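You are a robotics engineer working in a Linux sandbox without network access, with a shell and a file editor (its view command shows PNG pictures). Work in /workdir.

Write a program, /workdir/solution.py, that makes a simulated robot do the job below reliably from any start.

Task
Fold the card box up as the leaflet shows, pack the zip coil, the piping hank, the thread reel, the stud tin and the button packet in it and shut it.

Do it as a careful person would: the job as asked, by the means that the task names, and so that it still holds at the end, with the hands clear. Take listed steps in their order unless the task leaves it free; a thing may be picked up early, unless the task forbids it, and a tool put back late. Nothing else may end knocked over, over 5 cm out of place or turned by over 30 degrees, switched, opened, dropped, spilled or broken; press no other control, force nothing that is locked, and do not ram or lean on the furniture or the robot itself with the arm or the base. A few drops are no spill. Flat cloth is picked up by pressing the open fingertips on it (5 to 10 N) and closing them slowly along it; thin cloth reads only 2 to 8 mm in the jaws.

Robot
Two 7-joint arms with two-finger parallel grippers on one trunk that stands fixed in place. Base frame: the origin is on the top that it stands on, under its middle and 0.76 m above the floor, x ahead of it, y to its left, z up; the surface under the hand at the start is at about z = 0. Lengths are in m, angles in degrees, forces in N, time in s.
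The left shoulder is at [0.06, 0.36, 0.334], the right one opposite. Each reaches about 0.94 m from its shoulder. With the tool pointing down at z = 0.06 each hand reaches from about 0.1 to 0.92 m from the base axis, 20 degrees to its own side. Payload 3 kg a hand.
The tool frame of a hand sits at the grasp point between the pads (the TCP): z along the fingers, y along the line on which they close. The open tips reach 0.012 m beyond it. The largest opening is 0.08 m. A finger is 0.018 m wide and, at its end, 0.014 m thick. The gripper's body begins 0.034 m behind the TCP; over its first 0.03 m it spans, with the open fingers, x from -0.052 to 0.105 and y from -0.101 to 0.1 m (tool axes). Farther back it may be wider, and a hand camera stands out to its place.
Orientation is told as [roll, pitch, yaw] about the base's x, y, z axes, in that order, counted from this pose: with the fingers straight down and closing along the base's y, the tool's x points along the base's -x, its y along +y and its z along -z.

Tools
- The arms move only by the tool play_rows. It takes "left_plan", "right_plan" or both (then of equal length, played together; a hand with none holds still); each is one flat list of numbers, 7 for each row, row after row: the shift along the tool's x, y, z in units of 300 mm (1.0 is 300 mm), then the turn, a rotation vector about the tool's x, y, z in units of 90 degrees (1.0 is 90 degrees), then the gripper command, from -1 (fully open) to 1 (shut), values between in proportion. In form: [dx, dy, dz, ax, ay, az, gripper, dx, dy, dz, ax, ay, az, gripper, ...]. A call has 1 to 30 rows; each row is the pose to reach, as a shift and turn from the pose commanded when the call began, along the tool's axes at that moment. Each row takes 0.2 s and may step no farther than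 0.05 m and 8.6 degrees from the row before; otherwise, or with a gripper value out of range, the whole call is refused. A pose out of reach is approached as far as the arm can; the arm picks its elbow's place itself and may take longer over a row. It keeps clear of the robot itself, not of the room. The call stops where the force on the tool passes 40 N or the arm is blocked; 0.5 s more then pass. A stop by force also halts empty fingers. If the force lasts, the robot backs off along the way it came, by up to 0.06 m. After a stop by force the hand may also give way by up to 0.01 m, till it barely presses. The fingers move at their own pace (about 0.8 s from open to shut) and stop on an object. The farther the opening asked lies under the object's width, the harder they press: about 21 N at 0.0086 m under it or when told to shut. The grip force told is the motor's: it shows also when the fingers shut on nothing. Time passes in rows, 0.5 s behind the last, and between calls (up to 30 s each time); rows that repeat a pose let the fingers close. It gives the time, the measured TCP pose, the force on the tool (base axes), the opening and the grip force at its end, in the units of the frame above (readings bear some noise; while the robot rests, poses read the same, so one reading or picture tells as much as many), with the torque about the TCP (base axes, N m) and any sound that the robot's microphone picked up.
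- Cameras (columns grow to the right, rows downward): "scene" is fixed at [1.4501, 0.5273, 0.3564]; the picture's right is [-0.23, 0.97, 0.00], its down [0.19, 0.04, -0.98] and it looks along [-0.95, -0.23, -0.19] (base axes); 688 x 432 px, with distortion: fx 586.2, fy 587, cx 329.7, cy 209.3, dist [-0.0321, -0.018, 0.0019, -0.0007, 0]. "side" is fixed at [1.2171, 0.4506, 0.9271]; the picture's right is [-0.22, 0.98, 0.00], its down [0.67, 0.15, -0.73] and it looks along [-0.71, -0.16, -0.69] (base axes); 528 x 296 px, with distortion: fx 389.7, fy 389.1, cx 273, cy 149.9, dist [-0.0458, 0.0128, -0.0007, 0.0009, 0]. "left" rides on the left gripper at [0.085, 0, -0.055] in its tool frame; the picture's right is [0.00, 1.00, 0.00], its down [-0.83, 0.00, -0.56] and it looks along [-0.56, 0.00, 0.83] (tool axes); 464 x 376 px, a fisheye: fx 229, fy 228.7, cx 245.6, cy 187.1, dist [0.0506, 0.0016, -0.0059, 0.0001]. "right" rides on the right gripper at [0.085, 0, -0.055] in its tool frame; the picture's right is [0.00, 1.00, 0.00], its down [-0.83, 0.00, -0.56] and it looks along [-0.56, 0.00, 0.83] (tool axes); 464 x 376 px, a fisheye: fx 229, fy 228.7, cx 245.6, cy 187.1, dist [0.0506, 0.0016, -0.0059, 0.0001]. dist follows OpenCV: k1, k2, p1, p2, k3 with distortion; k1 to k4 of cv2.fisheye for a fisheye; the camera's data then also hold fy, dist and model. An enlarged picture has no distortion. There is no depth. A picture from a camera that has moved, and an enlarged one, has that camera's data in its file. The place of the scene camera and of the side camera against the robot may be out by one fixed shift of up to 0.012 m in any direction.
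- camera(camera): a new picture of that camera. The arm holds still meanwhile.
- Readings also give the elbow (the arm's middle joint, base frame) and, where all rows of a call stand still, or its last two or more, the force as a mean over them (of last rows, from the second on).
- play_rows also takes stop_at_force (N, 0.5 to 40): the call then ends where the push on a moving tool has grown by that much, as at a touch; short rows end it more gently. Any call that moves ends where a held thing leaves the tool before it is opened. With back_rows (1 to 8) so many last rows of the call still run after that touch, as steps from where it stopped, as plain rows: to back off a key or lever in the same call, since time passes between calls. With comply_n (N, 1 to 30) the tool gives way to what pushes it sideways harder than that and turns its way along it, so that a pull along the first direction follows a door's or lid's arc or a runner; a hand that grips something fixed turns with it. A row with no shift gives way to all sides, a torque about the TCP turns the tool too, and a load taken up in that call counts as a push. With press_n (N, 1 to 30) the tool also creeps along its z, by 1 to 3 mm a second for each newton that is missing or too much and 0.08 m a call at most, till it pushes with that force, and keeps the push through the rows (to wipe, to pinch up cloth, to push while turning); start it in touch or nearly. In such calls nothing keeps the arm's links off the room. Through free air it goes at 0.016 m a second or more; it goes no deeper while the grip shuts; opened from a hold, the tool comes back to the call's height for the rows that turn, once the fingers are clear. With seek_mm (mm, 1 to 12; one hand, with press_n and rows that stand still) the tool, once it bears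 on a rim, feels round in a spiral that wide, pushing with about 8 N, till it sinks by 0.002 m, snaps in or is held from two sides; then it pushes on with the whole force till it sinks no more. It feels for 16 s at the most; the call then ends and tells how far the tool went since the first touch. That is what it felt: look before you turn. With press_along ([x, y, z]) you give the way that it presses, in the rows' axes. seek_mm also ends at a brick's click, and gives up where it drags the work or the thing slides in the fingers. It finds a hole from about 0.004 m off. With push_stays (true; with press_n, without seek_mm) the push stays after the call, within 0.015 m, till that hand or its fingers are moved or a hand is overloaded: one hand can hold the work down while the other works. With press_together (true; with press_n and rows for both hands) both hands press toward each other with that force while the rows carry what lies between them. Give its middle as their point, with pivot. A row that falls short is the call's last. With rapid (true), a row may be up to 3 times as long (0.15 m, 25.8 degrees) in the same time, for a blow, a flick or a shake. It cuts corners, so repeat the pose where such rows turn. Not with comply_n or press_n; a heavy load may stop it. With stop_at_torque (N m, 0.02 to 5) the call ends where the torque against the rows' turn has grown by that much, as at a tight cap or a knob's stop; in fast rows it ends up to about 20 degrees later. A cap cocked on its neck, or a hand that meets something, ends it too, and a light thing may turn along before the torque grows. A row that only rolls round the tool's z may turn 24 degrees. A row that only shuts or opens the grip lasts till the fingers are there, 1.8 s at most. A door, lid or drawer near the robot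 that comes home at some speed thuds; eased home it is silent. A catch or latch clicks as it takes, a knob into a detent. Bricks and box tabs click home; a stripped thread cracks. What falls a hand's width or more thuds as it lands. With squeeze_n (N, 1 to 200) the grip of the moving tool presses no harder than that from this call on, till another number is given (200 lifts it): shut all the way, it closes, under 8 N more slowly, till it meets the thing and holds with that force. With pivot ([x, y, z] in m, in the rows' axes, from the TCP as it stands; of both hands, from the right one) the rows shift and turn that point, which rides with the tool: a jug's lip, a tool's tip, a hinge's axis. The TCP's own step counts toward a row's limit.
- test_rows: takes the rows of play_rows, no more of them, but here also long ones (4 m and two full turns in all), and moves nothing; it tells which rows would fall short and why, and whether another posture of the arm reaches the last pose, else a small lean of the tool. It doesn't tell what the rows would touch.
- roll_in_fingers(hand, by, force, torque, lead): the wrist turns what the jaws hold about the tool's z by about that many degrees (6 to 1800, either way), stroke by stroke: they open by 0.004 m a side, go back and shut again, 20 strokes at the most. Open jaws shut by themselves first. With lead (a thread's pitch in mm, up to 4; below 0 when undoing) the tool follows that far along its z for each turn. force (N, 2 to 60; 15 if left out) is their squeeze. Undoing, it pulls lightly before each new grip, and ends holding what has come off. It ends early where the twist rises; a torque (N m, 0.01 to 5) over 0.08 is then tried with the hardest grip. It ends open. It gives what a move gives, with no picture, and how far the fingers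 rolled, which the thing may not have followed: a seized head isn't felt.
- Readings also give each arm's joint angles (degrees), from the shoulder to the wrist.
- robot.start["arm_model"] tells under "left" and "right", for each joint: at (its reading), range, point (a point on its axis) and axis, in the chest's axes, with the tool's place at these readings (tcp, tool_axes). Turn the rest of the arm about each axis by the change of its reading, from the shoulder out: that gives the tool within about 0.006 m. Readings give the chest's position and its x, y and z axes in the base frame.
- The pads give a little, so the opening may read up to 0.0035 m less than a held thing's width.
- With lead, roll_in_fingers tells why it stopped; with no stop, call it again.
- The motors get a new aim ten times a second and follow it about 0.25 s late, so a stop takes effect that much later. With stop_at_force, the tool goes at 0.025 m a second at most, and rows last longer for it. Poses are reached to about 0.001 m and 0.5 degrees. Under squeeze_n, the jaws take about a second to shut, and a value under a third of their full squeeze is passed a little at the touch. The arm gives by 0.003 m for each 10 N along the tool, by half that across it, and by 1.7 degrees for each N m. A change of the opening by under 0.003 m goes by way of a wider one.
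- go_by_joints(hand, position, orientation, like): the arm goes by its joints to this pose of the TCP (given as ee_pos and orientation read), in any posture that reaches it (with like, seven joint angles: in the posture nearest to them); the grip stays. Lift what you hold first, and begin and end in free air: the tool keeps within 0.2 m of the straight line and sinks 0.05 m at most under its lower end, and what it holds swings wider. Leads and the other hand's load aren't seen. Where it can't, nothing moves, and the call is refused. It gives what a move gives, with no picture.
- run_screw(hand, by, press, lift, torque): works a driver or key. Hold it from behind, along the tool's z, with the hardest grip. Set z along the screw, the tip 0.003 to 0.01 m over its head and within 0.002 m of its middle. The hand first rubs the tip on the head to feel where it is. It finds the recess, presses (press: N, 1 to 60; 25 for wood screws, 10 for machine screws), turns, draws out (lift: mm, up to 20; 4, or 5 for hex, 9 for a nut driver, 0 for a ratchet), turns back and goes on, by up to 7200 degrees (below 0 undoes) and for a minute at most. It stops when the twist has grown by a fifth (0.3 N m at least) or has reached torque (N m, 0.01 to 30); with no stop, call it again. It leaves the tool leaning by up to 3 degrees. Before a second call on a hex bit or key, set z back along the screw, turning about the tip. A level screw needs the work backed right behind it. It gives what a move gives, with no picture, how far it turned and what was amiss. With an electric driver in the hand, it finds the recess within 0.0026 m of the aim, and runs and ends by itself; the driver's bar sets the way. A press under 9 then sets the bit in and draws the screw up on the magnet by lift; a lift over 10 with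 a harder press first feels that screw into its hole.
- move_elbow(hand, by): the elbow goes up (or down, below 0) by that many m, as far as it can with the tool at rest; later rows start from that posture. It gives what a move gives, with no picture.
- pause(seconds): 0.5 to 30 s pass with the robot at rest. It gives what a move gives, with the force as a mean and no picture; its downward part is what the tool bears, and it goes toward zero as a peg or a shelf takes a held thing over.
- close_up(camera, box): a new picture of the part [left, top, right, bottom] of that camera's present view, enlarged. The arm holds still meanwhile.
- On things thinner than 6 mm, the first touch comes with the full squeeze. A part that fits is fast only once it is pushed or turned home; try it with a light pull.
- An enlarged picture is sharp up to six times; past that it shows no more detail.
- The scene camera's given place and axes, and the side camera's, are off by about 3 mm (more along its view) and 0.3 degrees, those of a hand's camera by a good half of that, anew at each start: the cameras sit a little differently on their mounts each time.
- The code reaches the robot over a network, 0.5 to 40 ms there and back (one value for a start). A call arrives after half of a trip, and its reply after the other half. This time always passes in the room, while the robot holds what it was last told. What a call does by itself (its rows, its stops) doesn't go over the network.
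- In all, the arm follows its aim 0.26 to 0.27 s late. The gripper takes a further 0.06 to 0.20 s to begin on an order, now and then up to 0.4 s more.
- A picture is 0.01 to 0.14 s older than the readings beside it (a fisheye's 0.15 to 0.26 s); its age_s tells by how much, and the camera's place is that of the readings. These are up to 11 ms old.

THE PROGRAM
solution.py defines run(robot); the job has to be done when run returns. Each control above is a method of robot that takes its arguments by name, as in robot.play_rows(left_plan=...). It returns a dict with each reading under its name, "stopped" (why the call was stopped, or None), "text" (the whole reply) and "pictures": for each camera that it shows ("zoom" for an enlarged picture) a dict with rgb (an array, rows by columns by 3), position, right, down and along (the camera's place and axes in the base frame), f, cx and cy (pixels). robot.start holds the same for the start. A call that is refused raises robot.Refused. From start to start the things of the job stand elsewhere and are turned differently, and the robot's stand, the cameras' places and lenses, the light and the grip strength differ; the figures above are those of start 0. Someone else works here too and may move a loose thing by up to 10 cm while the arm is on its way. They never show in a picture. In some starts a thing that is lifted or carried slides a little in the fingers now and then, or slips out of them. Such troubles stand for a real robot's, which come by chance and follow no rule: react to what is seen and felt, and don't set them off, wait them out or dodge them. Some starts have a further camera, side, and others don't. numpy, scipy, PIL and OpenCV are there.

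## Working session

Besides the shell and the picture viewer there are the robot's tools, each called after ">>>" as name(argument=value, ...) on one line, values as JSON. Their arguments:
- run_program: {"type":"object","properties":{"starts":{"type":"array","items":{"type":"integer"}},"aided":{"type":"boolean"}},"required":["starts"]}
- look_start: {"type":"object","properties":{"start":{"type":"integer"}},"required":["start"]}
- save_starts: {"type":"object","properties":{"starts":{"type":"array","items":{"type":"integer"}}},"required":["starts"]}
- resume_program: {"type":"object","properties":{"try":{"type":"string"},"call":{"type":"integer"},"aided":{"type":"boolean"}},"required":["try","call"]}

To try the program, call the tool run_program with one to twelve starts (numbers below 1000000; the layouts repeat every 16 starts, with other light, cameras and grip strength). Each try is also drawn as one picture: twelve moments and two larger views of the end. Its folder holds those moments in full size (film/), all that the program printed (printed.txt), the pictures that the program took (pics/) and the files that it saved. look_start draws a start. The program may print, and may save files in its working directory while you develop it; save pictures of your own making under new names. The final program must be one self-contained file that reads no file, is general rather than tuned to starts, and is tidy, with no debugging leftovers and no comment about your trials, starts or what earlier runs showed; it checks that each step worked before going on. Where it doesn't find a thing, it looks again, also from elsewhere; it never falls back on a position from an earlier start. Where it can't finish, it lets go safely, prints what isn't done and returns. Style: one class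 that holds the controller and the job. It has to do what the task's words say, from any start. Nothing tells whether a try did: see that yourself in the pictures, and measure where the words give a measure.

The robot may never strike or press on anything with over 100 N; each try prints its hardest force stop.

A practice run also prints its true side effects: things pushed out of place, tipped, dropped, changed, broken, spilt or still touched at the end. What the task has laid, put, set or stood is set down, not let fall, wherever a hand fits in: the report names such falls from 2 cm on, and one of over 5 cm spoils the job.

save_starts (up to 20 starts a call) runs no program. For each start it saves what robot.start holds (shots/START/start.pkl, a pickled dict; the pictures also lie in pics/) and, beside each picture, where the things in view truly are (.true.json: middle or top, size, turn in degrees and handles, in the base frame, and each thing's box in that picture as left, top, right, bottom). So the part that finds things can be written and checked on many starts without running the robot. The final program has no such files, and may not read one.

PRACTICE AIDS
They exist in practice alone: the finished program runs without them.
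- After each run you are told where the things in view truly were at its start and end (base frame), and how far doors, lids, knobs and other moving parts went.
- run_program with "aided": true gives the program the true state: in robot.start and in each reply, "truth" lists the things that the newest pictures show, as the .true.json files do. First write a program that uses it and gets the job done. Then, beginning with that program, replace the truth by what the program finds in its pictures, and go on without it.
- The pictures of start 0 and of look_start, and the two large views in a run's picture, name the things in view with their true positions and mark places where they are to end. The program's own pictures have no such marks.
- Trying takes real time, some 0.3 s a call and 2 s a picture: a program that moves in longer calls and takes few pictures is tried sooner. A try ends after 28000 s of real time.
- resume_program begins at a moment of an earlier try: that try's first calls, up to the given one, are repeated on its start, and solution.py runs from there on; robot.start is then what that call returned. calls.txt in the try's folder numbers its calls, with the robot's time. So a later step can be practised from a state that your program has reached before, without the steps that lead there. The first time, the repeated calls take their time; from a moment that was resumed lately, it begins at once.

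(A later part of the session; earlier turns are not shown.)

```bash
cd /workdir; sed -n 290,520p src/4_motion.py
```

```text
        def advance(pair, i, posture):
            line = np.linspace(pair[i], posture, int(np.abs(posture - pair[i]).max() / 0.06) + 2)
            need = (rooms[:, i] + 0.03 * np.abs(line[:, None] - ends[:, i]).max(2)).min(1) - 0.003
            free = self.room_in_passing(HANDS[i], line, blocks, pair[1 - i]) > np.minimum(need, 0.012)
            moved = pair.copy()
            moved[i] = line[-1 if free.all() else max(free.argmin() - 2, 0)]
            return moved

        def join(a, b):
            for i in (0, 1):
                middle = advance(a, i, b[i])
                if (middle[i] == b[i]).all() and (advance(middle, 1 - i, b[1 - i]) == b).all():
                    return [middle, b]
            return None

        trees, path = [[[end]] for end in ends], [*ends] if direct and join(*ends) else None
        for attempt in range(1200 * (rooms[1].min() > -0.01)):
            if path:
                break
            grown, met, i = trees[attempt % 2], trees[1 - attempt % 2], self.random.integers(2)
            branch = grown[int(len(grown) * self.random.uniform() ** 0.6)] if attempt % 10 > 1 else grown[0]
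            node = advance(branch[-1], i, self.wish(HANDS[i], branch[-1][i], met[0][0][i]))
            if np.abs(node - branch[-1]).max() > 0.15 and abs(node[i, 1]) > 0.1:
                grown.append(branch + [node])
                for nearest in [min(met, key=lambda b: np.abs(b[-1] - node).sum()), met[self.random.integers(len(met))]]:
                    if not path and join(*(node, nearest[-1])[::-1 if attempt % 2 else 1]):
                        path = (grown[-1] + nearest[::-1])[::-1 if attempt % 2 else 1]
        route, at = path and [path[0]], 0
        while path and at < len(path) - 1:
            for k in range(len(path) - 1 if direct or at else 1, at, -1):
                steps = join(path[at], path[k])
                if steps:
                    break
            route, at = route + (steps or [path[k]]), k
        return route

    @staticmethod
    def legs(hand, start, goal):
        """Splits a move by joints so that the tool keeps near a straight line in each leg."""
        for count in itertools.count(1):
            track = joint_frames(hand, np.linspace(start, goal, 8 * count + 1))[:, 7, :3, 3]
            parts = [track[8 * i:8 * i + 9] for i in range(count)]
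            if all(norm(p - np.linspace(p[0], p[-1], 9)).max() < 0.12 and p[:, 2].min() > p[[0, -1], 2].min() - 0.03 for p in parts):
                break
        choices = [[start + (goal - start) * (i + d) / count for d in (0, -0.15, 0.15, -0.3, 0.3)] for i in range(1, count)]
        return [next((q for q in c if abs(q[1]) > 0.1), c[0]) for c in choices] + [goal]

    def travel(self, hand, start, goal):
        """Moves one arm by its joints and tells whether it kept to the way."""
        for posture in self.legs(hand, start, goal):
            tool = joint_frames(hand, posture)[7]
            try:
                reply = self.call("go_by_joints", hand=hand, position=tool[:3, 3].tolist(),
                                  orientation=Rotation.from_matrix(tool[:3, :3] @ DOWN).as_euler("xyz", degrees=True).tolist(),
                                  like=(SIGNS[hand] * (np.degrees(posture) - OFFSETS)).tolist())
            except self.robot.Refused:
                return False
            self.aim[hand] = self.pose(hand) if reply["stopped"] else (tool[:3, 3], tool[:3, :3])
            if reply["stopped"] or np.abs(self.joints(hand) - posture).max() > 0.25:
                return False
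        return True

    def take_postures(self, goals):
        """Brings both arms to their postures; where one refuses or strays, a new route is found from there."""
        self.taken = goals
        for attempt in range(4):
            route = self.route([goals[hand] for hand in HANDS], attempt == 0)
            if route is None:
                break
            if all(self.travel(hand, a[i], b[i]) for a, b in zip(route, route[1:]) for i, hand in enumerate(HANDS)
                   if np.abs(b[i] - a[i]).max() > 0.01):
                return True
        self.shunned += list(goals.items())
        return False

    def hover(self, hands, spot, height, yaws=range(0, 360, 30)):
        """Brings one of the hands to look down on a spot of the table; gives that hand, or None."""
        shifts = [np.zeros(3)] + [turn(Z, a) @ X * r for a in range(0, 360, 60) for r in (0.06, 0.12)]
        options = [option([(np.r_[spot[:2], height - 0.03] + shift, turn(Z, yaw) @ DOWN)],
                          -0.1 * norm(shift) - 0.1 * max(shift @ turn(Z, yaw)[:, 0], 0)) for yaw in yaws for shift in shifts]
        plan = self.plan_alone(options, 0.08, hands)
        return plan["hand"] if plan and self.take_postures(plan["postures"]) else None

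    # --------------------------------------------------------------------------------------------- placing the box

    def box_ways(self):
        """The cost of sliding the box to each place of the lattice, and a function that gives the way there."""
        rim, nodes = card_rim(self.angles), LATTICE.reshape(-1, 3)
        leeway = max(self.overhang(self.place, rim) + 0.006, 0)
        room = np.concatenate([self.room_for_box(part, rim, leeway) for part in np.array_split(nodes, 20)])
        least = min(self.room_for_box(self.place, rim, leeway) - 0.004, 0.002)
        toll = np.where(room > least, 1 + 300 * np.maximum(0.012 - room, 0), np.inf)
        grid, links = np.arange(len(nodes)).reshape(LATTICE.shape[:3]), []
        for step in [s for s in itertools.product((-1, 0, 1), repeat=3) if s > (0, 0, 0)]:
            a, b = (grid[tuple(slice(max(k * d, 0), n + min(k * d, 0)) for d, n in zip(step, grid.shape))].ravel() for k in (1, -1))
            cost = place_span(nodes[a], nodes[b]) * (toll[a] + toll[b]) / 2
            links.append(np.c_[a, b, cost][np.isfinite(cost)])
        near = np.flatnonzero((place_span(nodes, self.place) < 0.03) & np.isfinite(toll))
        links.append(np.c_[np.full(len(near), len(nodes)), near, (place_span(nodes[near], self.place) + 1e-6) * toll[near]])
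        a, b, cost = np.vstack(links).T
        graph = sparse.csr_matrix((cost, (a.astype(int), b.astype(int))), shape=(len(nodes) + 1,) * 2)
        costs, previous = dijkstra(graph, directed=False, indices=len(nodes), return_predecessors=True)

        def way_to(node):
            way = []
            while node != len(nodes):
                way, node = [nodes[node]] + way, previous[node]
            way, kept = np.array([self.place] + way), [0]
            rooms = np.minimum(self.room_for_box(way, rim, leeway), 0.011) - 0.001
            while kept[-1] < len(way) - 1:
                at = kept[-1]
                kept.append(next(k for k in range(len(way) - 1, at, -1) if k == at + 1 or (
                    self.room_for_box(place_line(way[at], way[k], 0.012), rim, leeway) > np.interp(
                        np.linspace(at, k, len(place_line(way[at], way[k], 0.012))), np.arange(len(way)), rooms)).all()))
            return np.vstack([way[:1]] + [place_line(way[a], way[b], 0.03)[1:] for a, b in zip(kept, kept[1:])])

        return costs[:-1], way_to

    def ease(self, job, places):
        """A quick guess at how well the arms can do a job at the places."""
        pairs = [(work, hold) for work, hold in job["pairs"] if work["options"] and (hold is None or hold["options"])]
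        if not pairs:
            return np.zeros(len(places))
        work, hold = pairs[len(pairs) // 2]
        spots = [b["points"][:, 1:, :2].mean(0) for b in (work, hold or work)]
        yaw = np.radians(places[:, 2:])
        spots = [np.stack([places[:, :1] + np.cos(yaw) * s[:, 0] - np.sin(yaw) * s[:, 1],
                           places[:, 1:2] + np.sin(yaw) * s[:, 0] + np.cos(yaw) * s[:, 1], 0 * yaw * s[:, 0]], -1) for s in spots]
        to_foot = [norm(s - FOOT["left"]).min(1) for s in spots]
        free = sum(np.minimum(block_distance(s, self.leaflet_foot).min(1), 0.1) for s in spots)
        leftwards = (spots[0].mean(1) - spots[1].mean(1)) @ (0.5, 0.85, 0)
        return 0.5 * free + np.max([np.minimum(to_foot[a], 0.32) + np.minimum(to_foot[1 - a], 0.22) + 0.25 * s * leftwards
                                    for a, s in ((0, 1), (1, -1))], 0)

    def find_place(self, job, rim, ahead):
        """The way to a place where the job, and if possible the jobs ahead, can be done with room to spare."""
        costs, way_to = self.box_ways()
        low, high = job.get("yaws", (-999, 999))
        places = LATTICE.reshape(-1, 3)
        nodes = np.flatnonzero(np.isfinite(costs) & (places[:, 2] > low) & (places[:, 2] < high) & self.supported(job, places + 0.004 * Y))
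        room = np.concatenate([self.room_for_box(part, rim) for part in np.array_split(places[nodes], 20)])
        nodes, room = nodes[room > 0.007], room[room > 0.007]
        places = places[nodes]
        promise = self.ease(job, places) + sum(0.5 * self.ease(j, places) for j in ahead) + np.minimum(room, 0.025) - 0.12 * costs[nodes]
        best, best_worth = None, 0.0
        for attempt in range(min(90, len(places))):
            i = promise.argmax()
            span = place_span(places, places[i])
            promise -= np.where(span < 0.03, 1, 0.02 * np.exp(-span / 0.08))
            plan = self.plan_job(job, places[i])
            worth = plan and min(plan["clear"], room[i], 0.012) * (1 + sum(
                j.get("yaws", (-999,))[0] < places[i, 2] and self.plan_job(j, places[i]) is not None for j in ahead))
            if plan and worth > best_worth:
                best, best_worth = nodes[i], worth
            if best_worth >= np.interp(attempt, [0, 12, 30, 60], [0.011 * (1 + len(ahead)), 0.011, 0.008, 0.004]):
                break
        return None if best is None else way_to(best)

    def slide_box(self, way):
        """Slides the box along a way, in as many grips as that takes."""
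        for _ in range(4):
            grips = grip_options(self.angles)
            for count in sorted({len(way), 2 * len(way) // 3 + 1, len(way) // 3 + 1, 3, 2} & set(range(2, len(way) + 1)))[::-1]:
                frames = [place_frame(place) for place in way[:count]]
                plan = self.plan_alone([option([(o + f @ g["pose"][0], f @ g["pose"][1]) for f, o in frames], g["merit"], grip=g)
                                        for g in grips], 0.04)
                if plan:
                    break
            else:
                break
            if not self.take_postures(plan["postures"]):
                continue
            if not self.confirm_place():
                break
            with contextlib.suppress(InterruptedError):
                self.drag(plan["hand"], plan["work"]["grip"], way[1:count])
            self.let_go()
            self.locate_box()
            if count == len(way) or place_span(self.place, way[count - 1]) > 0.03:
                break
            way = np.vstack([self.place, way[count:]])

    def drag(self, hand, grip, places):
        point, rotation = self.on_table(*grip["pose"])
        self.busy.append(hand)
        self.move(hand, dict(point=above(point), rotation=rotation, opening=grip["width"]), squeeze_n=200)
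        if "floor" in grip["panels"]:
            self.move(hand, point + Z * 0.012, dict(point=point + Z * 0.001, step=0.004), dict(point=point - Z * 0.002, step=0.001))
            self.push(hand, -Z, 6, 0.001)
            self.gripping[hand] = 0.08
            self.grip(hand, SLOT_SPAN - 0.008, 6, squeeze_n=12)
            held = abs(self.readings[f"{hand}_grip_width"] - SLOT_SPAN) < 0.003
        else:
            self.move(hand, point, step=0.02)
            held = self.take(hand, squeeze=15) > 0.001
        if held and len(places):
            sunk = self.aim[hand][0] - point
            try:
                self.move(hand, *[dict(point=o + f @ grip["pose"][0] + sunk, rotation=f @ grip["pose"][1])
                                  for f, o in map(place_frame, places)], step=0.014)
            finally:
                point, rotation = self.pose(hand)
                frame = rotation @ grip["pose"][1].T
                yaw = np.degrees(np.arctan2(frame[1, 0], frame[0, 0]))
                self.place = np.r_[(point - frame @ grip["pose"][0])[:2], (yaw - places[-1, 2] + 180) % 360 - 180 + places[-1, 2]]

    def stage(self, make_job, ahead=(), arms=True):
        """Brings the box and both arms to where a job can be done, and gives the plan for it."""
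        for attempt in range(8):
            job = make_job()
            rim = np.unique(np.vstack([card_rim(state) for state in job["states"] + [self.angles]]).round(4), axis=0)
            low, high = job.get("yaws", (-999, 999))
            fits = self.room_for_box(self.place, rim) > 0.001 and low - 10 < self.place[2] < high + 10
            plan = self.plan_job(job, self.place) if fits else None
            if plan is None or plan["clear"] < (0.005 if attempt == 0 else 0.001):
                way = self.find_place(job, rim, [make() for make in ahead] if attempt == 0 else [])
                if way is None and plan is None:
                    break
                if way is not None:
                    self.slide_box(way)
                    if place_span(self.place, way[0]) > 0.003:
                        continue
            if plan and (not arms or self.take_postures(plan["postures"]) and self.confirm_place()):
                return plan
        raise RuntimeError("no place was found at which both hands reach the box")
```

```bash
cd /workdir; cat src/6_job.py; cat src/9_run.py
```

```text
    # ----------------------------------------------------------------------------------------------------- folding

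    def stop_at(self, point, rotation):
        return dict(zip(("point", "rotation"), self.on_table(point, rotation)))

    def hold_down(self, plan, newtons):
        """Sets the hand that holds the card, and so begins a fold."""
        hand, (spot, facing) = OTHER[plan["hand"]], plan["hold"]["poses"][1]
        point, rotation = self.on_table(spot, facing)
        self.busy += [hand, plan["hand"]]
        if plan["hold"].get("pinch"):
            self.move(hand, dict(point=above(point), rotation=rotation, opening=0.03), point + Z * 0.003, step=0.02, squeeze_n=200)
            self.take(hand)
        else:
            inside = self.on_table(spot * [1, 0.76, 1])[0]
            self.move(hand, dict(point=above(point), rotation=rotation, opening=0), inside + Z * 0.04, inside + Z * 0.01,
                      dict(point=point + Z * 0.005, step=0.01), dict(point=point + Z * 0.002, step=0.004),
                      dict(point=point - Z * newtons / 8000, step=0.0012), squeeze_n=200)
        if not self.push(hand, -Z, newtons, 0.0008):
            raise InterruptedError("nothing under the hand that holds")

    def poke(self, hand, point, rotation, out, newtons):
        """Sets the fingers against a flap's edge with a force; gives how far the aim then lies from `point`."""
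        start = point + out * 0.005
        self.move(hand, dict(point=np.r_[start[:2], self.aim[hand][0][2]], rotation=rotation, opening=0), start + Z * 0.008,
                  dict(point=point + out * 0.004, step=0.003), squeeze_n=200)
        self.move(hand, self.aim[hand][0] + Z * (point - self.pose(hand)[0])[2] - out * 0.005, step=0.0008)
        self.push(hand, -out, newtons, 0.0005, ease=newtons < 5)
        return self.aim[hand][0] - point

    def flap_stops(self, plan, name, angles):
        return [self.stop_at(*flap_pose(self.angles, name, plan["work"]["style"], angle)) for angle in angles]

    def crack_flap(self, plan, name):
        """Lifts a flat flap by friction on its edge, far enough for it to keep a gap that a finger can get under."""
        hand, out = plan["hand"], place_frame(self.place)[0] @ crease(name, self.angles)[2]
        newtons, top, bow = (14, 28, 0.007) if name == "front wall" else (12.5, 31, 0.002)
        stops = self.flap_stops(plan, name, np.linspace(self.angles[name], top, 13))
        offset = self.poke(hand, stops[0]["point"], stops[0]["rotation"], out, newtons)
        self.move(hand, *[stop["point"] + offset - out * bow * k * k for stop, k in zip(stops, np.linspace(0, 1, 13))][1:])
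        print('   crack', (self.force(hand) @ out).round(1))
        self.move(hand, self.aim[hand][0] + out * 0.032, step=0.008)
        self.measure([name], [hand, "zoom"])

    def straighten(self, name):
        """Takes a wall and the panels beyond it for one straight flap with the same outer edge."""
        if name in CHAINS:
            bend = 0.52 * self.angles["wall top"] + 0.46 * self.angles["inner wall"]
            self.angles.update(flap_state(self.angles, name, self.angles[name] + bend))

    def lift_lid(self, ahead):
        """Raises the back wall by lifting the lid by one of its wings."""
        plan = self.stage(lambda: lift_job(self.angles), ahead)
        hand, goal = plan["hand"], OVERFOLD["back wall"]
        self.hold_down(plan, 22)
        angles = np.r_[np.linspace(self.angles["back wall"], goal, 29), np.linspace(goal, 28, 12)]
        stops = [self.stop_at(*lift_pose(self.angles, plan["work"]["wing"], plan["work"]["style"], angle)) for angle in angles]
        self.move(hand, dict(stops[0], point=above(stops[0]["point"]), opening=0.04), stops[0], step=0.025, squeeze_n=200)
        if self.take(hand, squeeze=12) > 0.001:
            self.move(hand, *stops[1:29])
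            self.angles.update(SPRUNG["back wall"])
            self.peak(plan)
            self.move(hand, *stops[29:])

    def fold_flap(self, name, ahead):
        """Breaks a flat flap's crease with a small lift, then gets behind its edge and folds it over."""
        goal = OVERFOLD[name]
        plan = self.stage(lambda: flap_job(self.angles, name), ahead)
        hand, out = plan["hand"], place_frame(self.place)[0] @ crease(name, self.angles)[2]
        self.hold_down(plan, 27)
        for _ in range(4):
            self.straighten(name)
            if edge_height(name, self.angles[name]) > 0.002:
                break
            self.crack_flap(plan, name)
        else:
            return
        start = self.angles[name]
        angles = np.r_[np.arange(start, 64, 3.5), np.arange(max(64, start), goal, 6), goal]
        stops = self.flap_stops(plan, name, angles)
        offset = self.poke(hand, stops[0]["point"], stops[0]["rotation"], out, (5 if name in CHAINS else 6) * (start < 25))
        for stop, a in zip(stops, angles):
            stop["point"] += offset * np.interp(a, [64, 90], [1, 0]) - out * np.interp(a - start, [0, 20, 35, 60], [0, 0.0015, 0.0015, 0])
        self.move(hand, *[stop for stop, a in zip(stops[1:], angles[1:]) if a < 134], step=0.012)
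        self.angles.update(SPRUNG[name])
        if goal > 134:
            self.move(hand, *[stop for stop, a in zip(stops, angles) if a >= 134], step=0.001 if name in SIDES else 0.0015)
            self.push(hand, -Z, 10 * (name not in SIDES), 0.001)
        height = self.pose(hand)[0][2]
        back = [stop for stop, a in zip(stops, angles) if a > 55 and (a < 134 or stop["point"][2] > height)][::-2]
        self.move(hand, *back, back[-1]["point"] + out * (0.3 * reach_of(name) if name in CHAINS else 0.008), step=0.01)

    def fold_ear(self, name, ahead):
        """Pinches an ear, turns it well past its place and back."""
        plan = self.stage(lambda: ear_job(self.angles, name), ahead)
        hand, style, goal = plan["hand"], plan["work"]["style"], OVERFOLD[name]
        self.hold_down(plan, 12)
        if name in EARS[:2] or self.angles[name] < 55:
            angles = np.r_[np.linspace((self.angles[name], 85), (goal, 85), 22), np.linspace((goal, 85), (84, 87), 10), [(82, 92)]]
            stops = [self.stop_at(*ear_pose(self.angles, name, style, *pair)) for pair in angles]
            self.move(hand, dict(stops[0], point=above(stops[0]["point"]), opening=0.06), stops[0], step=0.025, squeeze_n=200)
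            if self.take(hand) < 0.001:
                return
            self.move(hand, *stops[1:23])
            self.angles.update(SPRUNG[name])
            self.move(hand, *stops[23:])
            self.release(hand)
        if name in EARS[2:]:
            self.crimp_ear(hand, name, style)

    def crimp_ear(self, hand, name, style):
        """Squeezes a back ear flat against its side. An ear that stayed over the back wall would keep that from rising."""
        behind, ahead, shut = (self.stop_at(*crimp_pose(name, style, *spot)) for spot in ((-0.045, 0.015), (0.031, 0.015), (0.034, 0)))
        self.move(hand, above(self.aim[hand][0], 0.085), dict(behind, point=above(behind["point"], 0.085), opening=0.05),
                  dict(behind, step=0.025), dict(ahead, step=0.008), squeeze_n=200)
        self.move(hand, dict(point=(ahead["point"] + shut["point"]) / 2, opening=0.03, step=0.004), dict(shut, opening=0.012, step=0.004))
        print('   crimp', self.take(hand, 4, 12))
        del self.gripping[hand]
        self.move(hand, dict(opening=0.03), dict(ahead, opening=0.05, step=0.006), dict(behind, step=0.012), squeeze_n=200)

    def upright_side(self, name):
        """Pinches a side so that it stands upright. While it leans outwards its ear sticks up and blocks the inner wall."""
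        plan = self.plan_alone([option([self.on_table(*g["pose"])], g["merit"], grip=g)
                                for g in grip_options(self.angles) if name in g["panels"]], 0.04)
        if plan and self.take_postures(plan["postures"]) and self.confirm_place():
            self.drag(plan["hand"], plan["work"]["grip"], [])
            self.let_go()
            self.measure(SIDES)

    def roll_front(self, ahead):
        """Rolls the inner wall over the ears, squeezes the double wall and presses its tabs into their slots."""
        self.stage(lambda: roll_job(self.angles), ahead, arms=False)
        for side in SIDES:
            self.upright_side(side)
        plan = self.stage(lambda: roll_job(self.angles))
        hand, style = plan["hand"], (plan["work"]["poses"][0][1], plan["work"]["along"])
        self.hold_down(plan, 22)
        first, *path = [dict(self.stop_at(*jaw_pose(*style, x, z, width)), opening=width / 1000, step=0.012 if x > 90 else 0.004)
                        for x, z, width in roll_path(self.angles)]
        self.move(hand, dict(first, point=above(first["point"]), step=0.04), dict(first, step=0.025), squeeze_n=200)
        if self.angles["wall top"] + self.angles["inner wall"] < 60:
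            self.angles.update({"front wall": 45, "wall top": 30, "inner wall": 8})
            self.move(hand, *path[:-5])
            print('   top', self.pose(hand)[0][2], self.force(hand))
            self.peak(plan)
            self.rolls += 1
            if self.pose(hand)[0][2] > 0.0721 + 0.0005 * self.rolls:
                return self.move(hand, *path[-7:1:-1], step=0.012)
            path = path[-5:]
        self.angles.update({"front wall": 50, "wall top": 50, "inner wall": 40})
        self.move(hand, *path, dict(self.stop_at(*squeeze_pose(*style, 41, 22)), opening=0.041, step=0.002))
        self.gripping[hand] = 0.08
        if self.squeeze_front(hand, style):
            self.heard = ""
            self.grip(hand, 0, 3, squeeze_n=12)
            self.move(hand, *[self.stop_at(*jaw_pose(*style, 83.5, z, 0)) for z in (22, 9)], step=0.001)
            for newtons in (27, 35):
                if "click" not in self.heard or newtons < 30:
                    self.push(hand, -Z, newtons, 0.001)
            self.peak(plan)
            if "click" in self.heard:
                self.angles.update(SPRUNG["inner wall"])
                self.gripping[hand], self.locked = 0.03, True

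    def squeeze_front(self, hand, style):
        """Rocks the jaws on the double wall till the tabs have scraped across the floor; tells whether they have."""
        gap = 31.0
        for _ in range(5):
            for tilt, lead in ((22, 3), (22, 6), (22, 6), (15, 1), (7, 1), (0, 1)):
                c, s = np.cos(np.radians(tilt)), np.sin(np.radians(tilt))
                width = (gap + 17.5 * s) / c
                stop = self.stop_at(*squeeze_pose(*style, width - lead * (gap > 12), tilt))
                self.move(hand, dict(stop, opening=max(width - 10, 0) / 1000, step=0.002), {}, squeeze_n=24)
                gap = 1000 * self.readings[f"{hand}_grip_width"] * c - 17.5 * s
                print('%.0f' % gap, end=' ')
            if gap < 10.5:
                return gap > 5
        return False

    # ---------------------------------------------------------------------------------------- packing and shutting

    def pick_options(self, name, place):
        """Ways to take a thing whose fingers keep clear of the other things, and whose hand keeps clear of the box."""
        (centre, yaw), options = self.goods[name], []
        point, blocks = np.r_[centre, 0.004 + GRIP_HEIGHT], dict(enumerate(self.card_blocks(place, [self.angles])))
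        for start in (yaw, yaw + 180) if GOODS[name][1] else range(0, 360, 15):
            rotation = turn(Z, start) @ DOWN
            fingers = point + finger_points(GOODS[name][0] + 0.02) @ rotation.T
            room = min([norm(fingers[:, :2] - c).min() - np.hypot(GOODS[n][0], GOODS[n][1] or 0) / 2
                        for n, (c, _) in self.goods.items() if n != name] + [0.01])
            if (hand_room(np.linspace(point, above(point), 3), rotation, 0.08, blocks) > [0.004, 0.011, 0.011]).all():
                options.append(option([(point, rotation)], room))
        return options

    def plan_pick(self, name, place):
        tray, self.tray = self.tray, (*self.tray[:3], self.tray[3] * [1, 1, 0])
        plan, self.tray = self.plan_alone(self.pick_options(name, place), 0.08, ("left",), place), tray
        return plan

    def carry_job(self, name):
        return dict(pack_job(self.angles, name, [n for n in GOODS if n not in self.goods]), needs=functools.partial(self.plan_pick, name))

    def pack(self, name):
        hand, width, packed = "left", GOODS[name][0], [n for n in GOODS if n not in self.goods]
        self.stage(lambda: self.carry_job(name), [functools.partial(self.carry_job, n) for n in self.goods if n != name], False)
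        plan = self.plan_pick(name, self.place)
        if plan is None or not self.take_postures(plan["postures"]):
            return
        stops = [self.stop_at(*pose) for pose in plan["work"]["poses"]]
        if not self.confirm_thing(name):
            return
        self.busy.append(hand)
        self.move(hand, dict(stops[0], opening=width + 0.02), dict(stops[1], step=0.02), squeeze_n=200)
        print('   grip', self.take(hand, squeeze=20), self.force(hand))
        self.move(hand, stops[0], step=0.025)
        plan = self.plan_job(pack_job(self.angles, name, packed), self.place)
        if plan is None or not self.take_postures(plan["postures"]):
            return
        stops = [self.stop_at(*pose) for pose in plan["work"]["poses"]]
        self.look('carry ' + name, ('left',))
        print('   tilt', plan["work"]["merit"] / -0.0008, 'carried', self.readings[f"{hand}_grip_width"], self.force(hand))
        self.move(hand, stops[0], stops[1]["point"] + Z * 0.02, step=0.02)
        with contextlib.suppress(InterruptedError):
            self.move(hand, stops[1]["point"] - Z * 0.001, step=0.003, stop_at_force=4)
        print('   set', self.readings[f"{hand}_grip_width"], self.force(hand))
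        del self.goods[name]

    def pack_all(self):
        """Packs the middle of the box first, then what lies nearest to the left arm, whose hand leans over the rest."""
        while self.goods:
            name = min(self.goods, key=lambda n: (n != "thread reel") * norm(self.on_table(np.r_[GOODS[n][3], 0])[0] - FOOT["left"]))
            self.insist(f"pack the {name}", lambda: self.pack(name), [], lambda: name not in self.goods)

    def shut_lid(self):
        """One hand raises the lid and lowers it; the other braces the box and then pushes the tuck in."""
        plan = self.stage(lambda: shut_job(self.angles))
        hand, helper = plan["hand"], OTHER[plan["hand"]]
        self.busy += [hand, helper]
        path, self.heard = raising_path(self.angles), ""

        def go(who, spots, step, **options):
            style = plan["work" if who == hand else "hold"]["style"]
            self.move(who, *[self.stop_at(*shut_pose(style, *spot)) for spot in spots], step=step, **options)

        for who in (helper, hand):
            self.move(who, dict(opening=0.08), squeeze_n=200)
        go(helper, BRACING[:1], 0.025)
        go(helper, BRACING[1:], 0.004)
        go(hand, path[:1], 0.025)
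        go(hand, path[1:12], 0.008)
        self.peak(plan)
        go(hand, path[12:20], 0.012)
        self.peak(plan)
        self.angles.update({"back wall": 37, "lid": 20})
        go(hand, path[20:], 0.003)
        self.peak(plan)
        go(helper, [(TUCKING[0][0], *BRACING[0][1:]), TUCKING[0]], 0.015)
        go(hand, [hook_spot(lid) for lid in (54, 60, 65)], 0.004)
        self.peak(plan)
        go(helper, TUCKING[1:], 0.005)
        for lid, ease in ((72, 0), (77, 0), (81, 3), (84, 6), (86, 9), (88, 13)):
            go(helper, [(TUCKING[-1][0] + ease, *TUCKING[-1][1:])], 0.001)
            go(hand, [hook_spot(lid)], 0.001)
            print('   tuck', lid, self.force(hand), self.force(helper))
        self.peak(plan)
        go(helper, [(TUCKING[0][0] - 15, *TUCKING[-1][1:])], 0.01)
        go(hand, [hook_spot(90, -91)], 0.001)
        self.push(hand, -Z, 16, 0.001)
        self.peak(plan)
        self.angles.update({"back wall": 90, "lid": 88, "tuck": 90})
        self.move(hand, self.aim[hand][0] + self.aim[hand][1] @ Z * -0.02, step=0.003)
        self.peak(plan)

    # ----------------------------------------------------------------------------------------------------- the job

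    def insist(self, task, work, panels, done, tries=4):
        """Works at a step, lets go and looks, until the step is seen to be done."""
        for _ in range(tries):
            if done():
                return
            print(task)
            with contextlib.suppress(InterruptedError):
                work()
            self.let_go()
            self.measure(panels)
        if not done():
            raise RuntimeError(f"it didn't manage to {task}")

    def fold(self, name, following=None):
        """Folds a panel; the place for it is chosen with an eye to the fold that follows."""
        ahead = [lambda: fold_job({**self.angles, **SPRUNG[name]}, following) if following else shut_job({**self.angles, **SPRUNG[name]})]
        special = {"inner wall": self.roll_front, "back wall": self.lift_lid}
        work = special.get(name) or functools.partial(self.fold_ear if name in EARS else self.fold_flap, name)
        self.insist(f"fold the {name}", lambda: work(ahead), list(SPRUNG[name]),
                    lambda: self.locked if name == "inner wall" else self.angles[name] > LEAST[name])

def run(robot):
    BoxPacker(robot).run()
```

```bash
cd /workdir; cat aid.py e_main.py lk.py cam.py; cat e_tail.py dryall.sh; (OMP_NUM_THREADS=1 nohup ./dryall.sh 13 15 > w/dry.log 2>&1 &)
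```

```text
import json, time, pickle
np.set_printoptions(suppress=True)
def project(pic,P):
    d=np.asarray(P,float)-pic['position']
    x,y,z=d@pic['right'],d@pic['down'],d@pic['along']
    k=pic.get('dist')
    if pic.get('model')=='fisheye':
        r=np.hypot(x,y)+1e-12; t=np.arctan2(r,z); t2=t*t
        s=t*(1+t2*(k[0]+t2*(k[1]+t2*(k[2]+t2*k[3]))))/r; a,b=x*s,y*s
    else:
        z=np.maximum(z,1e-6); a,b=x/z,y/z
        if k is not None:
            r2=np.minimum(a*a+b*b,2); g=1+r2*(k[0]+r2*(k[1]+r2*k[4]))
            a,b=a*g+2*k[2]*a*b+k[3]*(r2+2*a*a),b*g+k[2]*(r2+2*b*b)+2*k[3]*a*b
    return np.stack([pic['f']*a+pic['cx'],pic.get('fy',pic['f'])*b+pic['cy']],-1)
NAMES = {n: 'card box ' + n.replace('wing', 'lid wing').replace('tuck', 'lid flap') for n in PANELS}
EDGES = [(.301,-.117,.448),(.406,-.085,.49),(.289,-.112,.45),(.35,-.107,.44),(.391,-.145,.44),(.313,-.113,.437),(.313,-.133,.5),(.324,-.156,.442),(.374,-.169,.44),(.377,-.113,.44),(.398,-.11,.435),(.277,.01,.525),(.407,-.137,.43),(.381,-.038,.485),(.328,-.099,.447),(.344,-.152,.45)]
class Aided(BoxPacker):
    def __init__(s, robot):
        s.T = {}; s.fresh = {}; s.looks = []; s.log = []; s.t0 = time.process_time(); super().__init__(robot); s.note(robot.start); s.scene = robot.start['pictures'].get('scene'); s.table_edge = .43; s.set_tray((.68, .25), 0); s.set_leaf((.35, -.1), -170)
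    def note(s, r):
        s.log.append({k: v for k, v in r.items() if k.startswith(('left_', 'right_')) or k == 'time'})
        tr = r.get('truth')
        for t in (tr['things'] if isinstance(tr, dict) else tr or []): s.T[t['name']] = t; s.fresh[t['name']] = t
        for l in r.get('text', '').split('\n'):
            if 'out of reach' in l or 'heard' in l and l != 'heard: click': print('!!', l[:170])
        if r.get('stopped'): print('STOP', r['stopped'][:75])
    def call(s, control, **k):
        try: r = super().call(control, **k)
        except s.robot.Refused as e: print('REF', end=' '); s.log.append(dict(refused=k, now={h: s.readings[h+'_joint angles'] for h in HANDS}, text=str(e))); raise
        s.note(r); s.log[-1]['call'] = control; s.log[-1]['like'] = k.get('like'); return r
    def set_tray(s, c, yaw): s.tray = (turn(Z, yaw), np.array([*c[:2], 0.]), np.array([-.08, -.135, -.05]), np.array([.08, .135, .033 if getattr(s, 'goods', 1) else .013]))
    def set_leaf(s, c, yaw):
        a = np.radians(yaw); e = np.array([np.cos(a), np.sin(a), 0]); n = np.array([np.sin(a), -np.cos(a), 0]); up = Z*np.cos(.52)-n*np.sin(.52); o = np.array([*c[:2], 0])+n*.0965
        s.leaflet = (np.stack([e, up, np.cross(e, up)], 1), o, np.array([-.21, 0, -.004]), np.array([.21, .305, .004]))
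        s.leaflet_foot = (np.stack([e, -n, Z], 1), o, np.array([-.21, 0, -1]), np.array([.21, .19, 1]))
    def truth(s):
        b = s.T['card box']; yaw = b['yaw']-90; ref = 0 if s.place is None else s.place[2]
        A = {n: s.fresh[m]['now'] for n in PANELS for m in (NAMES[n],) if m in s.fresh and 'now' in s.fresh[m]}
        if 'back wall' not in A and 'pivot' in s.fresh.get('card box lid', {}):
            d = turn(Z, yaw).T @ (np.array(s.fresh['card box lid']['pivot']) - [*b['centre'][:2], 0]); A['back wall'] = np.degrees(np.arctan2(d[2]-.0015, -.0865-d[0]))
        return np.array([*b['centre'][:2], (yaw-ref+180) % 360-180+ref]), A
    def update(s, names=()):
        if 'leaflet' in s.T: s.set_leaf(s.T['leaflet']['centre'], s.T['leaflet']['yaw']); s.table_edge = min(EDGES, key=lambda e: np.hypot(*(np.array(e[:2])-s.T['leaflet']['centre'][:2])))[2]
        if 'notions tray' in s.T: s.set_tray(s.T['notions tray']['centre'], s.T['notions tray']['yaw'])
        elif 'piping hank' in s.T: t = s.T['piping hank']; s.set_tray(t['centre']+turn(Z, t['yaw'])@[.036, 0, 0], t['yaw'])
        s.place, A = s.truth(); s.angles.update({n: a for n, a in A.items() if n in names or abs(a) > 6 or abs(s.angles[n]) > 6})
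    def find_goods(s): s.goods = {n: (np.array(s.T[n]['centre'][:2]), s.T[n]['yaw']+(90 if (s.T[n]['size'][0]-GOODS[n][0])**2 < (s.T[n]['size'][1]-GOODS[n][0])**2 else 0)) for n in GOODS}
    def look(s, tag, cams=('zoom', 'left', 'right')):
        s.fresh = {}; pics = {}
        if s.place is None: cams = ('scene', 'left', 'right')
        for c in cams:
            if c == 'zoom':
                px = project(s.scene, s.on_table(np.zeros(3))[0] + card_rim(s.angles) @ place_frame(s.place)[0].T); h, w = s.scene['rgb'].shape[:2]
                box = np.r_[np.maximum(px.min(0) - 20, 0), np.minimum(px.max(0) + 20, [w, h])].round().astype(int).tolist()
                r = s.call('close_up', camera='scene', box=box)
            elif c == 'tray':
                px = project(s.scene, s.tray[1] + np.array([(x, y, z) for x in (-.11, .11) for y in (-.16, .16) for z in (0, .04)]) @ s.tray[0].T); h, w = s.scene['rgb'].shape[:2]
                r = s.call('close_up', camera='scene', box=np.r_[np.maximum(px.min(0) - 10, 0), np.minimum(px.max(0) + 10, [w, h])].round().astype(int).tolist())
            else: r = s.call('camera', camera=c)
            pics.update({k: dict(v, rgb=cv2.imencode('.png', v['rgb'])[1].tobytes()) for k, v in r.get('pictures', {}).items()})
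        s.looks.append(dict(tag=tag, pics=pics, truth=s.fresh, place=s.place, angles=dict(s.angles), readings={k: v for k, v in s.readings.items() if k.startswith(('left_', 'right_', 'time'))}))
        if pics: pickle.dump(s.looks[-1], open('look%03d.pkl' % len(s.looks), 'wb'))
    def state(s, A=None): return ' '.join('%s:%.0f' % (''.join(w[0] for w in n.split()).upper() if ' ' in n else n, a) for n, a in (A or s.angles).items() if abs(a) > 1)
    def locate_box(s): s.look('locate'); s.update(); print('   at', s.place.round(3))
    def confirm_place(s):
        s.look('confirm'); old = s.place; s.update()
        if place_span(old, s.place) > .006: print('   MOVED', old, s.place); return False
        return True
    def confirm_thing(s, name):
        s.look('pick ' + name, ('left', 'tray')); old = dict(s.goods); s.find_goods(); s.goods = {n: s.goods[n] for n in old}
        if norm(old[name][0] - s.goods[name][0]) > .004: print('   THING MOVED', old[name], s.goods[name]); return False
        return True
    def measure(s, names, hands=None): s.look('measure ' + ','.join(names), hands or ('zoom', 'left', 'right')); s.update(names); print('   t=%.0f cpu=%.0f' % (s.readings['time'], time.process_time()-s.t0), s.state(), s.place.round(3))
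    def peak(s, plan):
        h = plan['hand']; s.look('peak', (h, 'zoom')); F = place_frame(s.place)[0].T
        print('   peak F', (F@s.force(h)).round(1), 'H', (F@s.force(OTHER[h])).round(1), 'w', s.readings[h+'_grip_width'], s.state(s.truth()[1]), s.truth()[0].round(3))
    def stage(s, *a, **k):
        p = super().stage(*a, **k); ori = lambda R: Rotation.from_matrix(R@DOWN).as_euler('xyz', degrees=True).round()
        print('  %s works, clear %.3f' % (p['hand'], p['clear']), ori(p['work']['poses'][1][1]), *(('hold', p['hold']['poses'][1][0].round(3), ori(p['hold']['poses'][1][1])) if p['hold'] else ())); return p
    def slide_box(s, way): print('  slide', way[0].round(3), '->', way[-1].round(3), 'room %.3f' % s.room_for_box(way, card_rim(s.angles)).min(), 'cpu=%.0f' % (time.process_time()-s.t0)); super().slide_box(way)
def run(robot):
    b = Aided(robot)
    try: b.locate_box(); print(b.state()); job(b)
    finally: json.dump(b.log, open('log.json', 'w'), default=list)
def run(robot):
    import traceback, sys
    with open('out.txt', 'w') as f, contextlib.redirect_stdout(sys.stdout if type(robot).__name__ == 'Fake' else f):
        b = Aided(robot); end = 'ok'
        try: b.update(); b.locate_box(); job(b)
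        except Exception as e: traceback.print_exc(file=sys.stdout); end = repr(e)
        finally: json.dump(b.log, open('log.json', 'w'), default=list)
    print(end[:100])
def job(b):
    b.look('tray', ('tray',)); b.update(); b.find_goods(); names = list(OVERFOLD)
    for h, yaws in (('left', (-30, 0, 30)), ('left', range(90, 271, 30)), ('right', range(0, 360, 30))):
        print('hover', b.hover((h,), b.on_table(-0.05 * X)[0], 0.27, yaws)); b.look('survey ' + h, (h, 'zoom'))
    print('hover', b.hover(('left',), b.tray[1], 0.22)); b.look('survey tray', ('left', 'scene'))
    for n, m in zip(names, names[1:] + [None]): b.fold(n, m)
    b.look('tray', ('tray',)); b.find_goods()
    b.pack_all()
    h = b.hover(HANDS, b.place, 0.2); b.look('packed', (h or 'left', 'zoom'))
    try: b.insist('shut', b.shut_lid, ['lid', 'back wall'], lambda: b.angles['lid'] > 84 and b.fresh.get('card box lid', {}).get('now', 0) > 84, 1)
    finally: h = b.hover(HANDS, b.place, 0.25); b.call('pause', seconds=10); b.measure(list(PANELS))
import sys,pickle,glob,cv2,numpy as np
def load(f):
    L=pickle.load(open(f,'rb'))
    for p in L['pics'].values(): p['rgb']=cv2.imdecode(np.frombuffer(p['rgb'],np.uint8),1)
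    return L
def tile(ims,cols,h=380):
    ims=[cv2.resize(i,(int(i.shape[1]*h/i.shape[0]),h),interpolation=cv2.INTER_AREA) for i in ims]; w=max(i.shape[1] for i in ims)
    ims=[np.pad(i,((0,2),(0,w-i.shape[1]+2),(0,0))) for i in ims]; ims+=[ims[0]*0]*(-len(ims)%cols)
    return np.vstack([np.hstack(ims[i:i+cols]) for i in range(0,len(ims),cols)])
if __name__=='__main__':
    run=sys.argv[1]
    if len(sys.argv)==2:
        for f in sorted(glob.glob(f'runs/{run}/look*.pkl')):
            L=pickle.load(open(f,'rb')); print(f[-7:-4],L['tag'][:22],','.join(L['pics']),end=' | ')
    else:
        cols=int(sys.argv[2]); h=int(sys.argv[3]); ims=[]
        for a in sys.argv[4:]:
            n,c=a.split(':'); im=load(f'runs/{run}/look{int(n):03d}.pkl')['pics'][c]['rgb'].copy(); cv2.putText(im,a,(5,20),0,.6,(255,255,0),2); ims.append(im)
        cv2.imwrite('w/m.png',tile(ims,cols,h)[...,::-1])
import numpy as np, cv2, json, glob
from PIL import Image
def load(f):
    d=json.load(open(f[:-4]+'.json')); d={k:(np.array(v) if isinstance(v,list) else v) for k,v in d.items()}
    d['rgb']=np.array(Image.open(f).convert('RGB')); return d
def project(pic,P):
    d=np.asarray(P,float)-pic['position']
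    x,y,z=d@pic['right'],d@pic['down'],d@pic['along']
    k=pic.get('dist')
    if pic.get('model')=='fisheye':
        r=np.hypot(x,y)+1e-12; t=np.arctan2(r,z); t2=t*t
        s=t*(1+t2*(k[0]+t2*(k[1]+t2*(k[2]+t2*k[3]))))/r; a,b=x*s,y*s
    else:
        z=np.maximum(z,1e-6); a,b=x/z,y/z
        if k is not None:
            r2=np.minimum(a*a+b*b,2); g=1+r2*(k[0]+r2*(k[1]+r2*k[4]))
            a,b=a*g+2*k[2]*a*b+k[3]*(r2+2*a*a),b*g+k[2]*(r2+2*b*b)+2*k[3]*a*b
    return np.stack([pic['f']*a+pic['cx'],pic.get('fy',pic['f'])*b+pic['cy']],-1)
def ortho(pic,c,yaw,us,vs,z):
    a=np.radians(yaw);U,V=np.meshgrid(us,vs)
    P=np.stack([c[0]+U*np.cos(a)-V*np.sin(a),c[1]+U*np.sin(a)+V*np.cos(a),np.full_like(U,z)],-1)
    px=project(pic,P).astype(np.float32)
    h,w=pic['rgb'].shape[:2]
    ok=(px[...,0]>=0)&(px[...,0]<w-1)&(px[...,1]>=0)&(px[...,1]<h-1)
    return cv2.remap(pic['rgb'],px[...,0],px[...,1],cv2.INTER_LINEAR),ok
def run(robot):
    import traceback, sys
    b = Aided(robot); b.update(); b.find_goods(); P = json.load(open('w/places_bw.json')); b.place = np.array(P.get(sys.argv[1], [.3, .3, 90.]))
    for n in OVERFOLD:
        if n != 'back wall': b.angles.update(SPRUNG[n])
    b.locked = True
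    b.take_postures({h: PARKED[h][0] for h in HANDS})
    b.fold('back wall'); b.pack_all()
    b.insist('shut', b.shut_lid, ['lid', 'back wall'], lambda: b.angles['lid'] > 84, 2)
#!/bin/sh
export OMP_NUM_THREADS=1 OPENBLAS_NUM_THREADS=1
cat src/[1-8]*.py aid.py e_main.py > dry.py; rm -f w/f/*
echo ${@:-0 1 2 3 4 5 6 7 8 9 10 11 12 13 14 15} | tr ' ' '\n' | xargs -P ${P:-2} -I{} sh -c 'timeout 900 python3 -u fake.py {} > w/f/{}.txt 2>&1'
```

```bash
cd /workdir; ls runs | tail -26 | tr '\n' ' '; python3 lk.py 073_start34; echo; python3 lk.py 073_start34 3 376 1:scene 1:left 2:zoom 3:left 4:left 5:right 6:left 3:zoom 6:scene
```

```text
071_start7 071_start8 072_start16 072_start17 072_start18 072_start19 072_start20 072_start21 072_start23 072_start24 072_start25 072_start26 072_start27 072_start29 073_start32 073_start33 073_start34 073_start36 073_start37 073_start39 073_start40 073_start42 073_start44 073_start45 073_start46 073_start47 001 locate zoom,left,right | 002 tray zoom | 003 survey left left,zoom | 004 survey left left,zoom | 005 survey right right,zoom | 006 survey tray left,scene | 007 confirm zoom,left,right | 008 measure left side right,zoom | 009 measure left side zoom,left,right | 010 confirm zoom,left,right | 011 locate zoom,left,right | 012 confirm zoom,left,right | 013 measure right side left,zoom | 014 measure right side zoom,left,right | 015 confirm zoom,left,right | 016 locate zoom,left,right | 017 confirm zoom,left,right | 018 measure left front ear zoom,left,right | 019 confirm zoom,left,right | 020 measure right front ea zoom,left,right | 021 confirm zoom,left,right | 022 locate zoom,left,right | 023 confirm zoom,left,right | 024 measure left back ear zoom,left,right | 025 confirm zoom,left,right | 026 locate zoom,left,right | 027 confirm zoom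,left,right | 028 locate zoom,left,right | 029 confirm zoom,left,right | 030 measure right back ear zoom,left,right | 031 confirm zoom,left,right | 032 measure front wall right,zoom | 033 measure front wall,wal zoom,left,right | 034 confirm zoom,left,right | 035 locate zoom,left,right | 036 confirm zoom,left,right | 037 locate zoom,left,right | 038 confirm zoom,left,right | 039 measure left side,righ zoom,left,right | 040 confirm zoom,left,right | 041 peak right,zoom | 042 peak right,zoom | 043 measure front wall,wal zoom,left,right | 044 confirm zoom,left,right | 045 locate zoom,left,right | 046 confirm zoom,left,right | 047 measure tuck right,zoom | 048 measure tuck zoom,left,right | 049 confirm zoom,left,right | 050 locate zoom,left,right | 051 confirm zoom,left,right | 052 measure left wing left,zoom | 053 measure left wing zoom,left,right | 054 confirm zoom,left,right | 055 measure right wing right,zoom | 056 measure right wing zoom,left,right | 057 confirm zoom,left,right | 058 locate zoom,left,right | 059 confirm zoom,left,right | 060 peak right,zoom | 061 measure back wall zoom,left,right | 062 tray zoom | 063 pick thread reel left,zoom | 064 carry thread reel left | 065 measure  zoom,left,right | 066 pick button packet left,zoom | 067 carry button packet left | 068 measure  zoom,left,right | 069 pick stud tin left,zoom | 070 carry stud tin left | 071 measure  zoom,left,right | 072 pick piping hank left,zoom | 073 carry piping hank left | 074 measure  zoom,left,right | 075 pick zip coil left,zoom | 076 carry zip coil left | 077 measure  zoom,left,right | 078 packed left,zoom | 079 confirm zoom,left,right | 080 locate zoom,left,right | 081 confirm zoom,left,right | 082 peak left,zoom | 083 peak left,zoom | 084 peak left,zoom | 085 peak left,zoom | 086 peak left,zoom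 | 087 peak left,zoom | 088 peak left,zoom | 089 peak left,zoom | 090 measure lid,back wall zoom,left,right | 091 measure floor,front wa zoom,left,right | Traceback (most recent call last):
  File "/workdir/lk.py", line 18, in <module>
    n,c=a.split(':'); im=load(f'runs/{run}/look{int(n):03d}.pkl')['pics'][c]['rgb'].copy(); cv2.putText(im,a,(5,20),0,.6,(255,255,0),2); ims.append(im)
                         ~~~~~~~~~~~~~~~~~~~~~~~~~~~~~~~~~~~~~~~~~~~~~~~~^^^
KeyError: 'scene'
```

View /workdir/w/m.png

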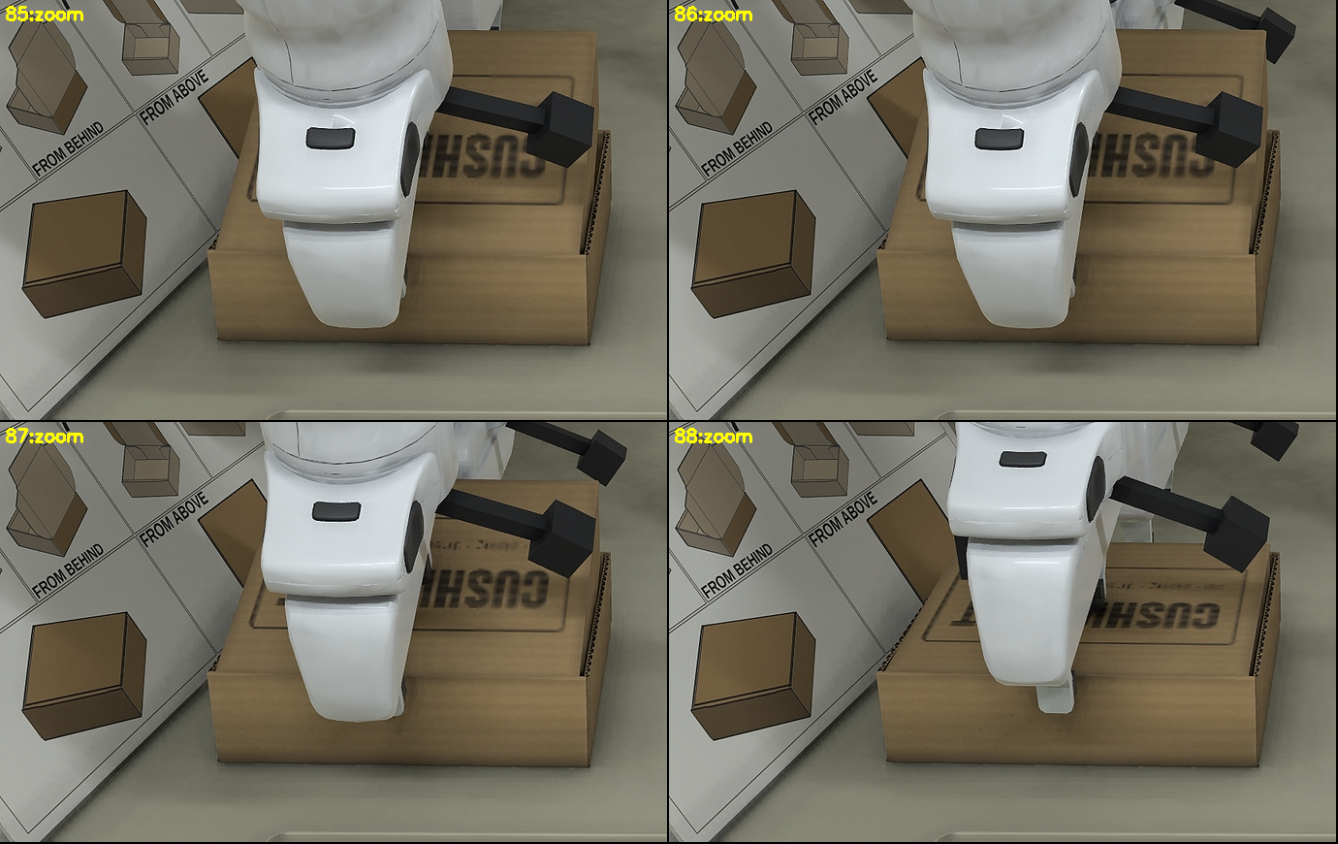

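```bash
cd /workdir; python3 lk.py 073_start34 3 376 6:scene 1:left 2:zoom 3:left 4:left 5:right 6:left 3:zoom 8:right
```

```text
(no output)
```

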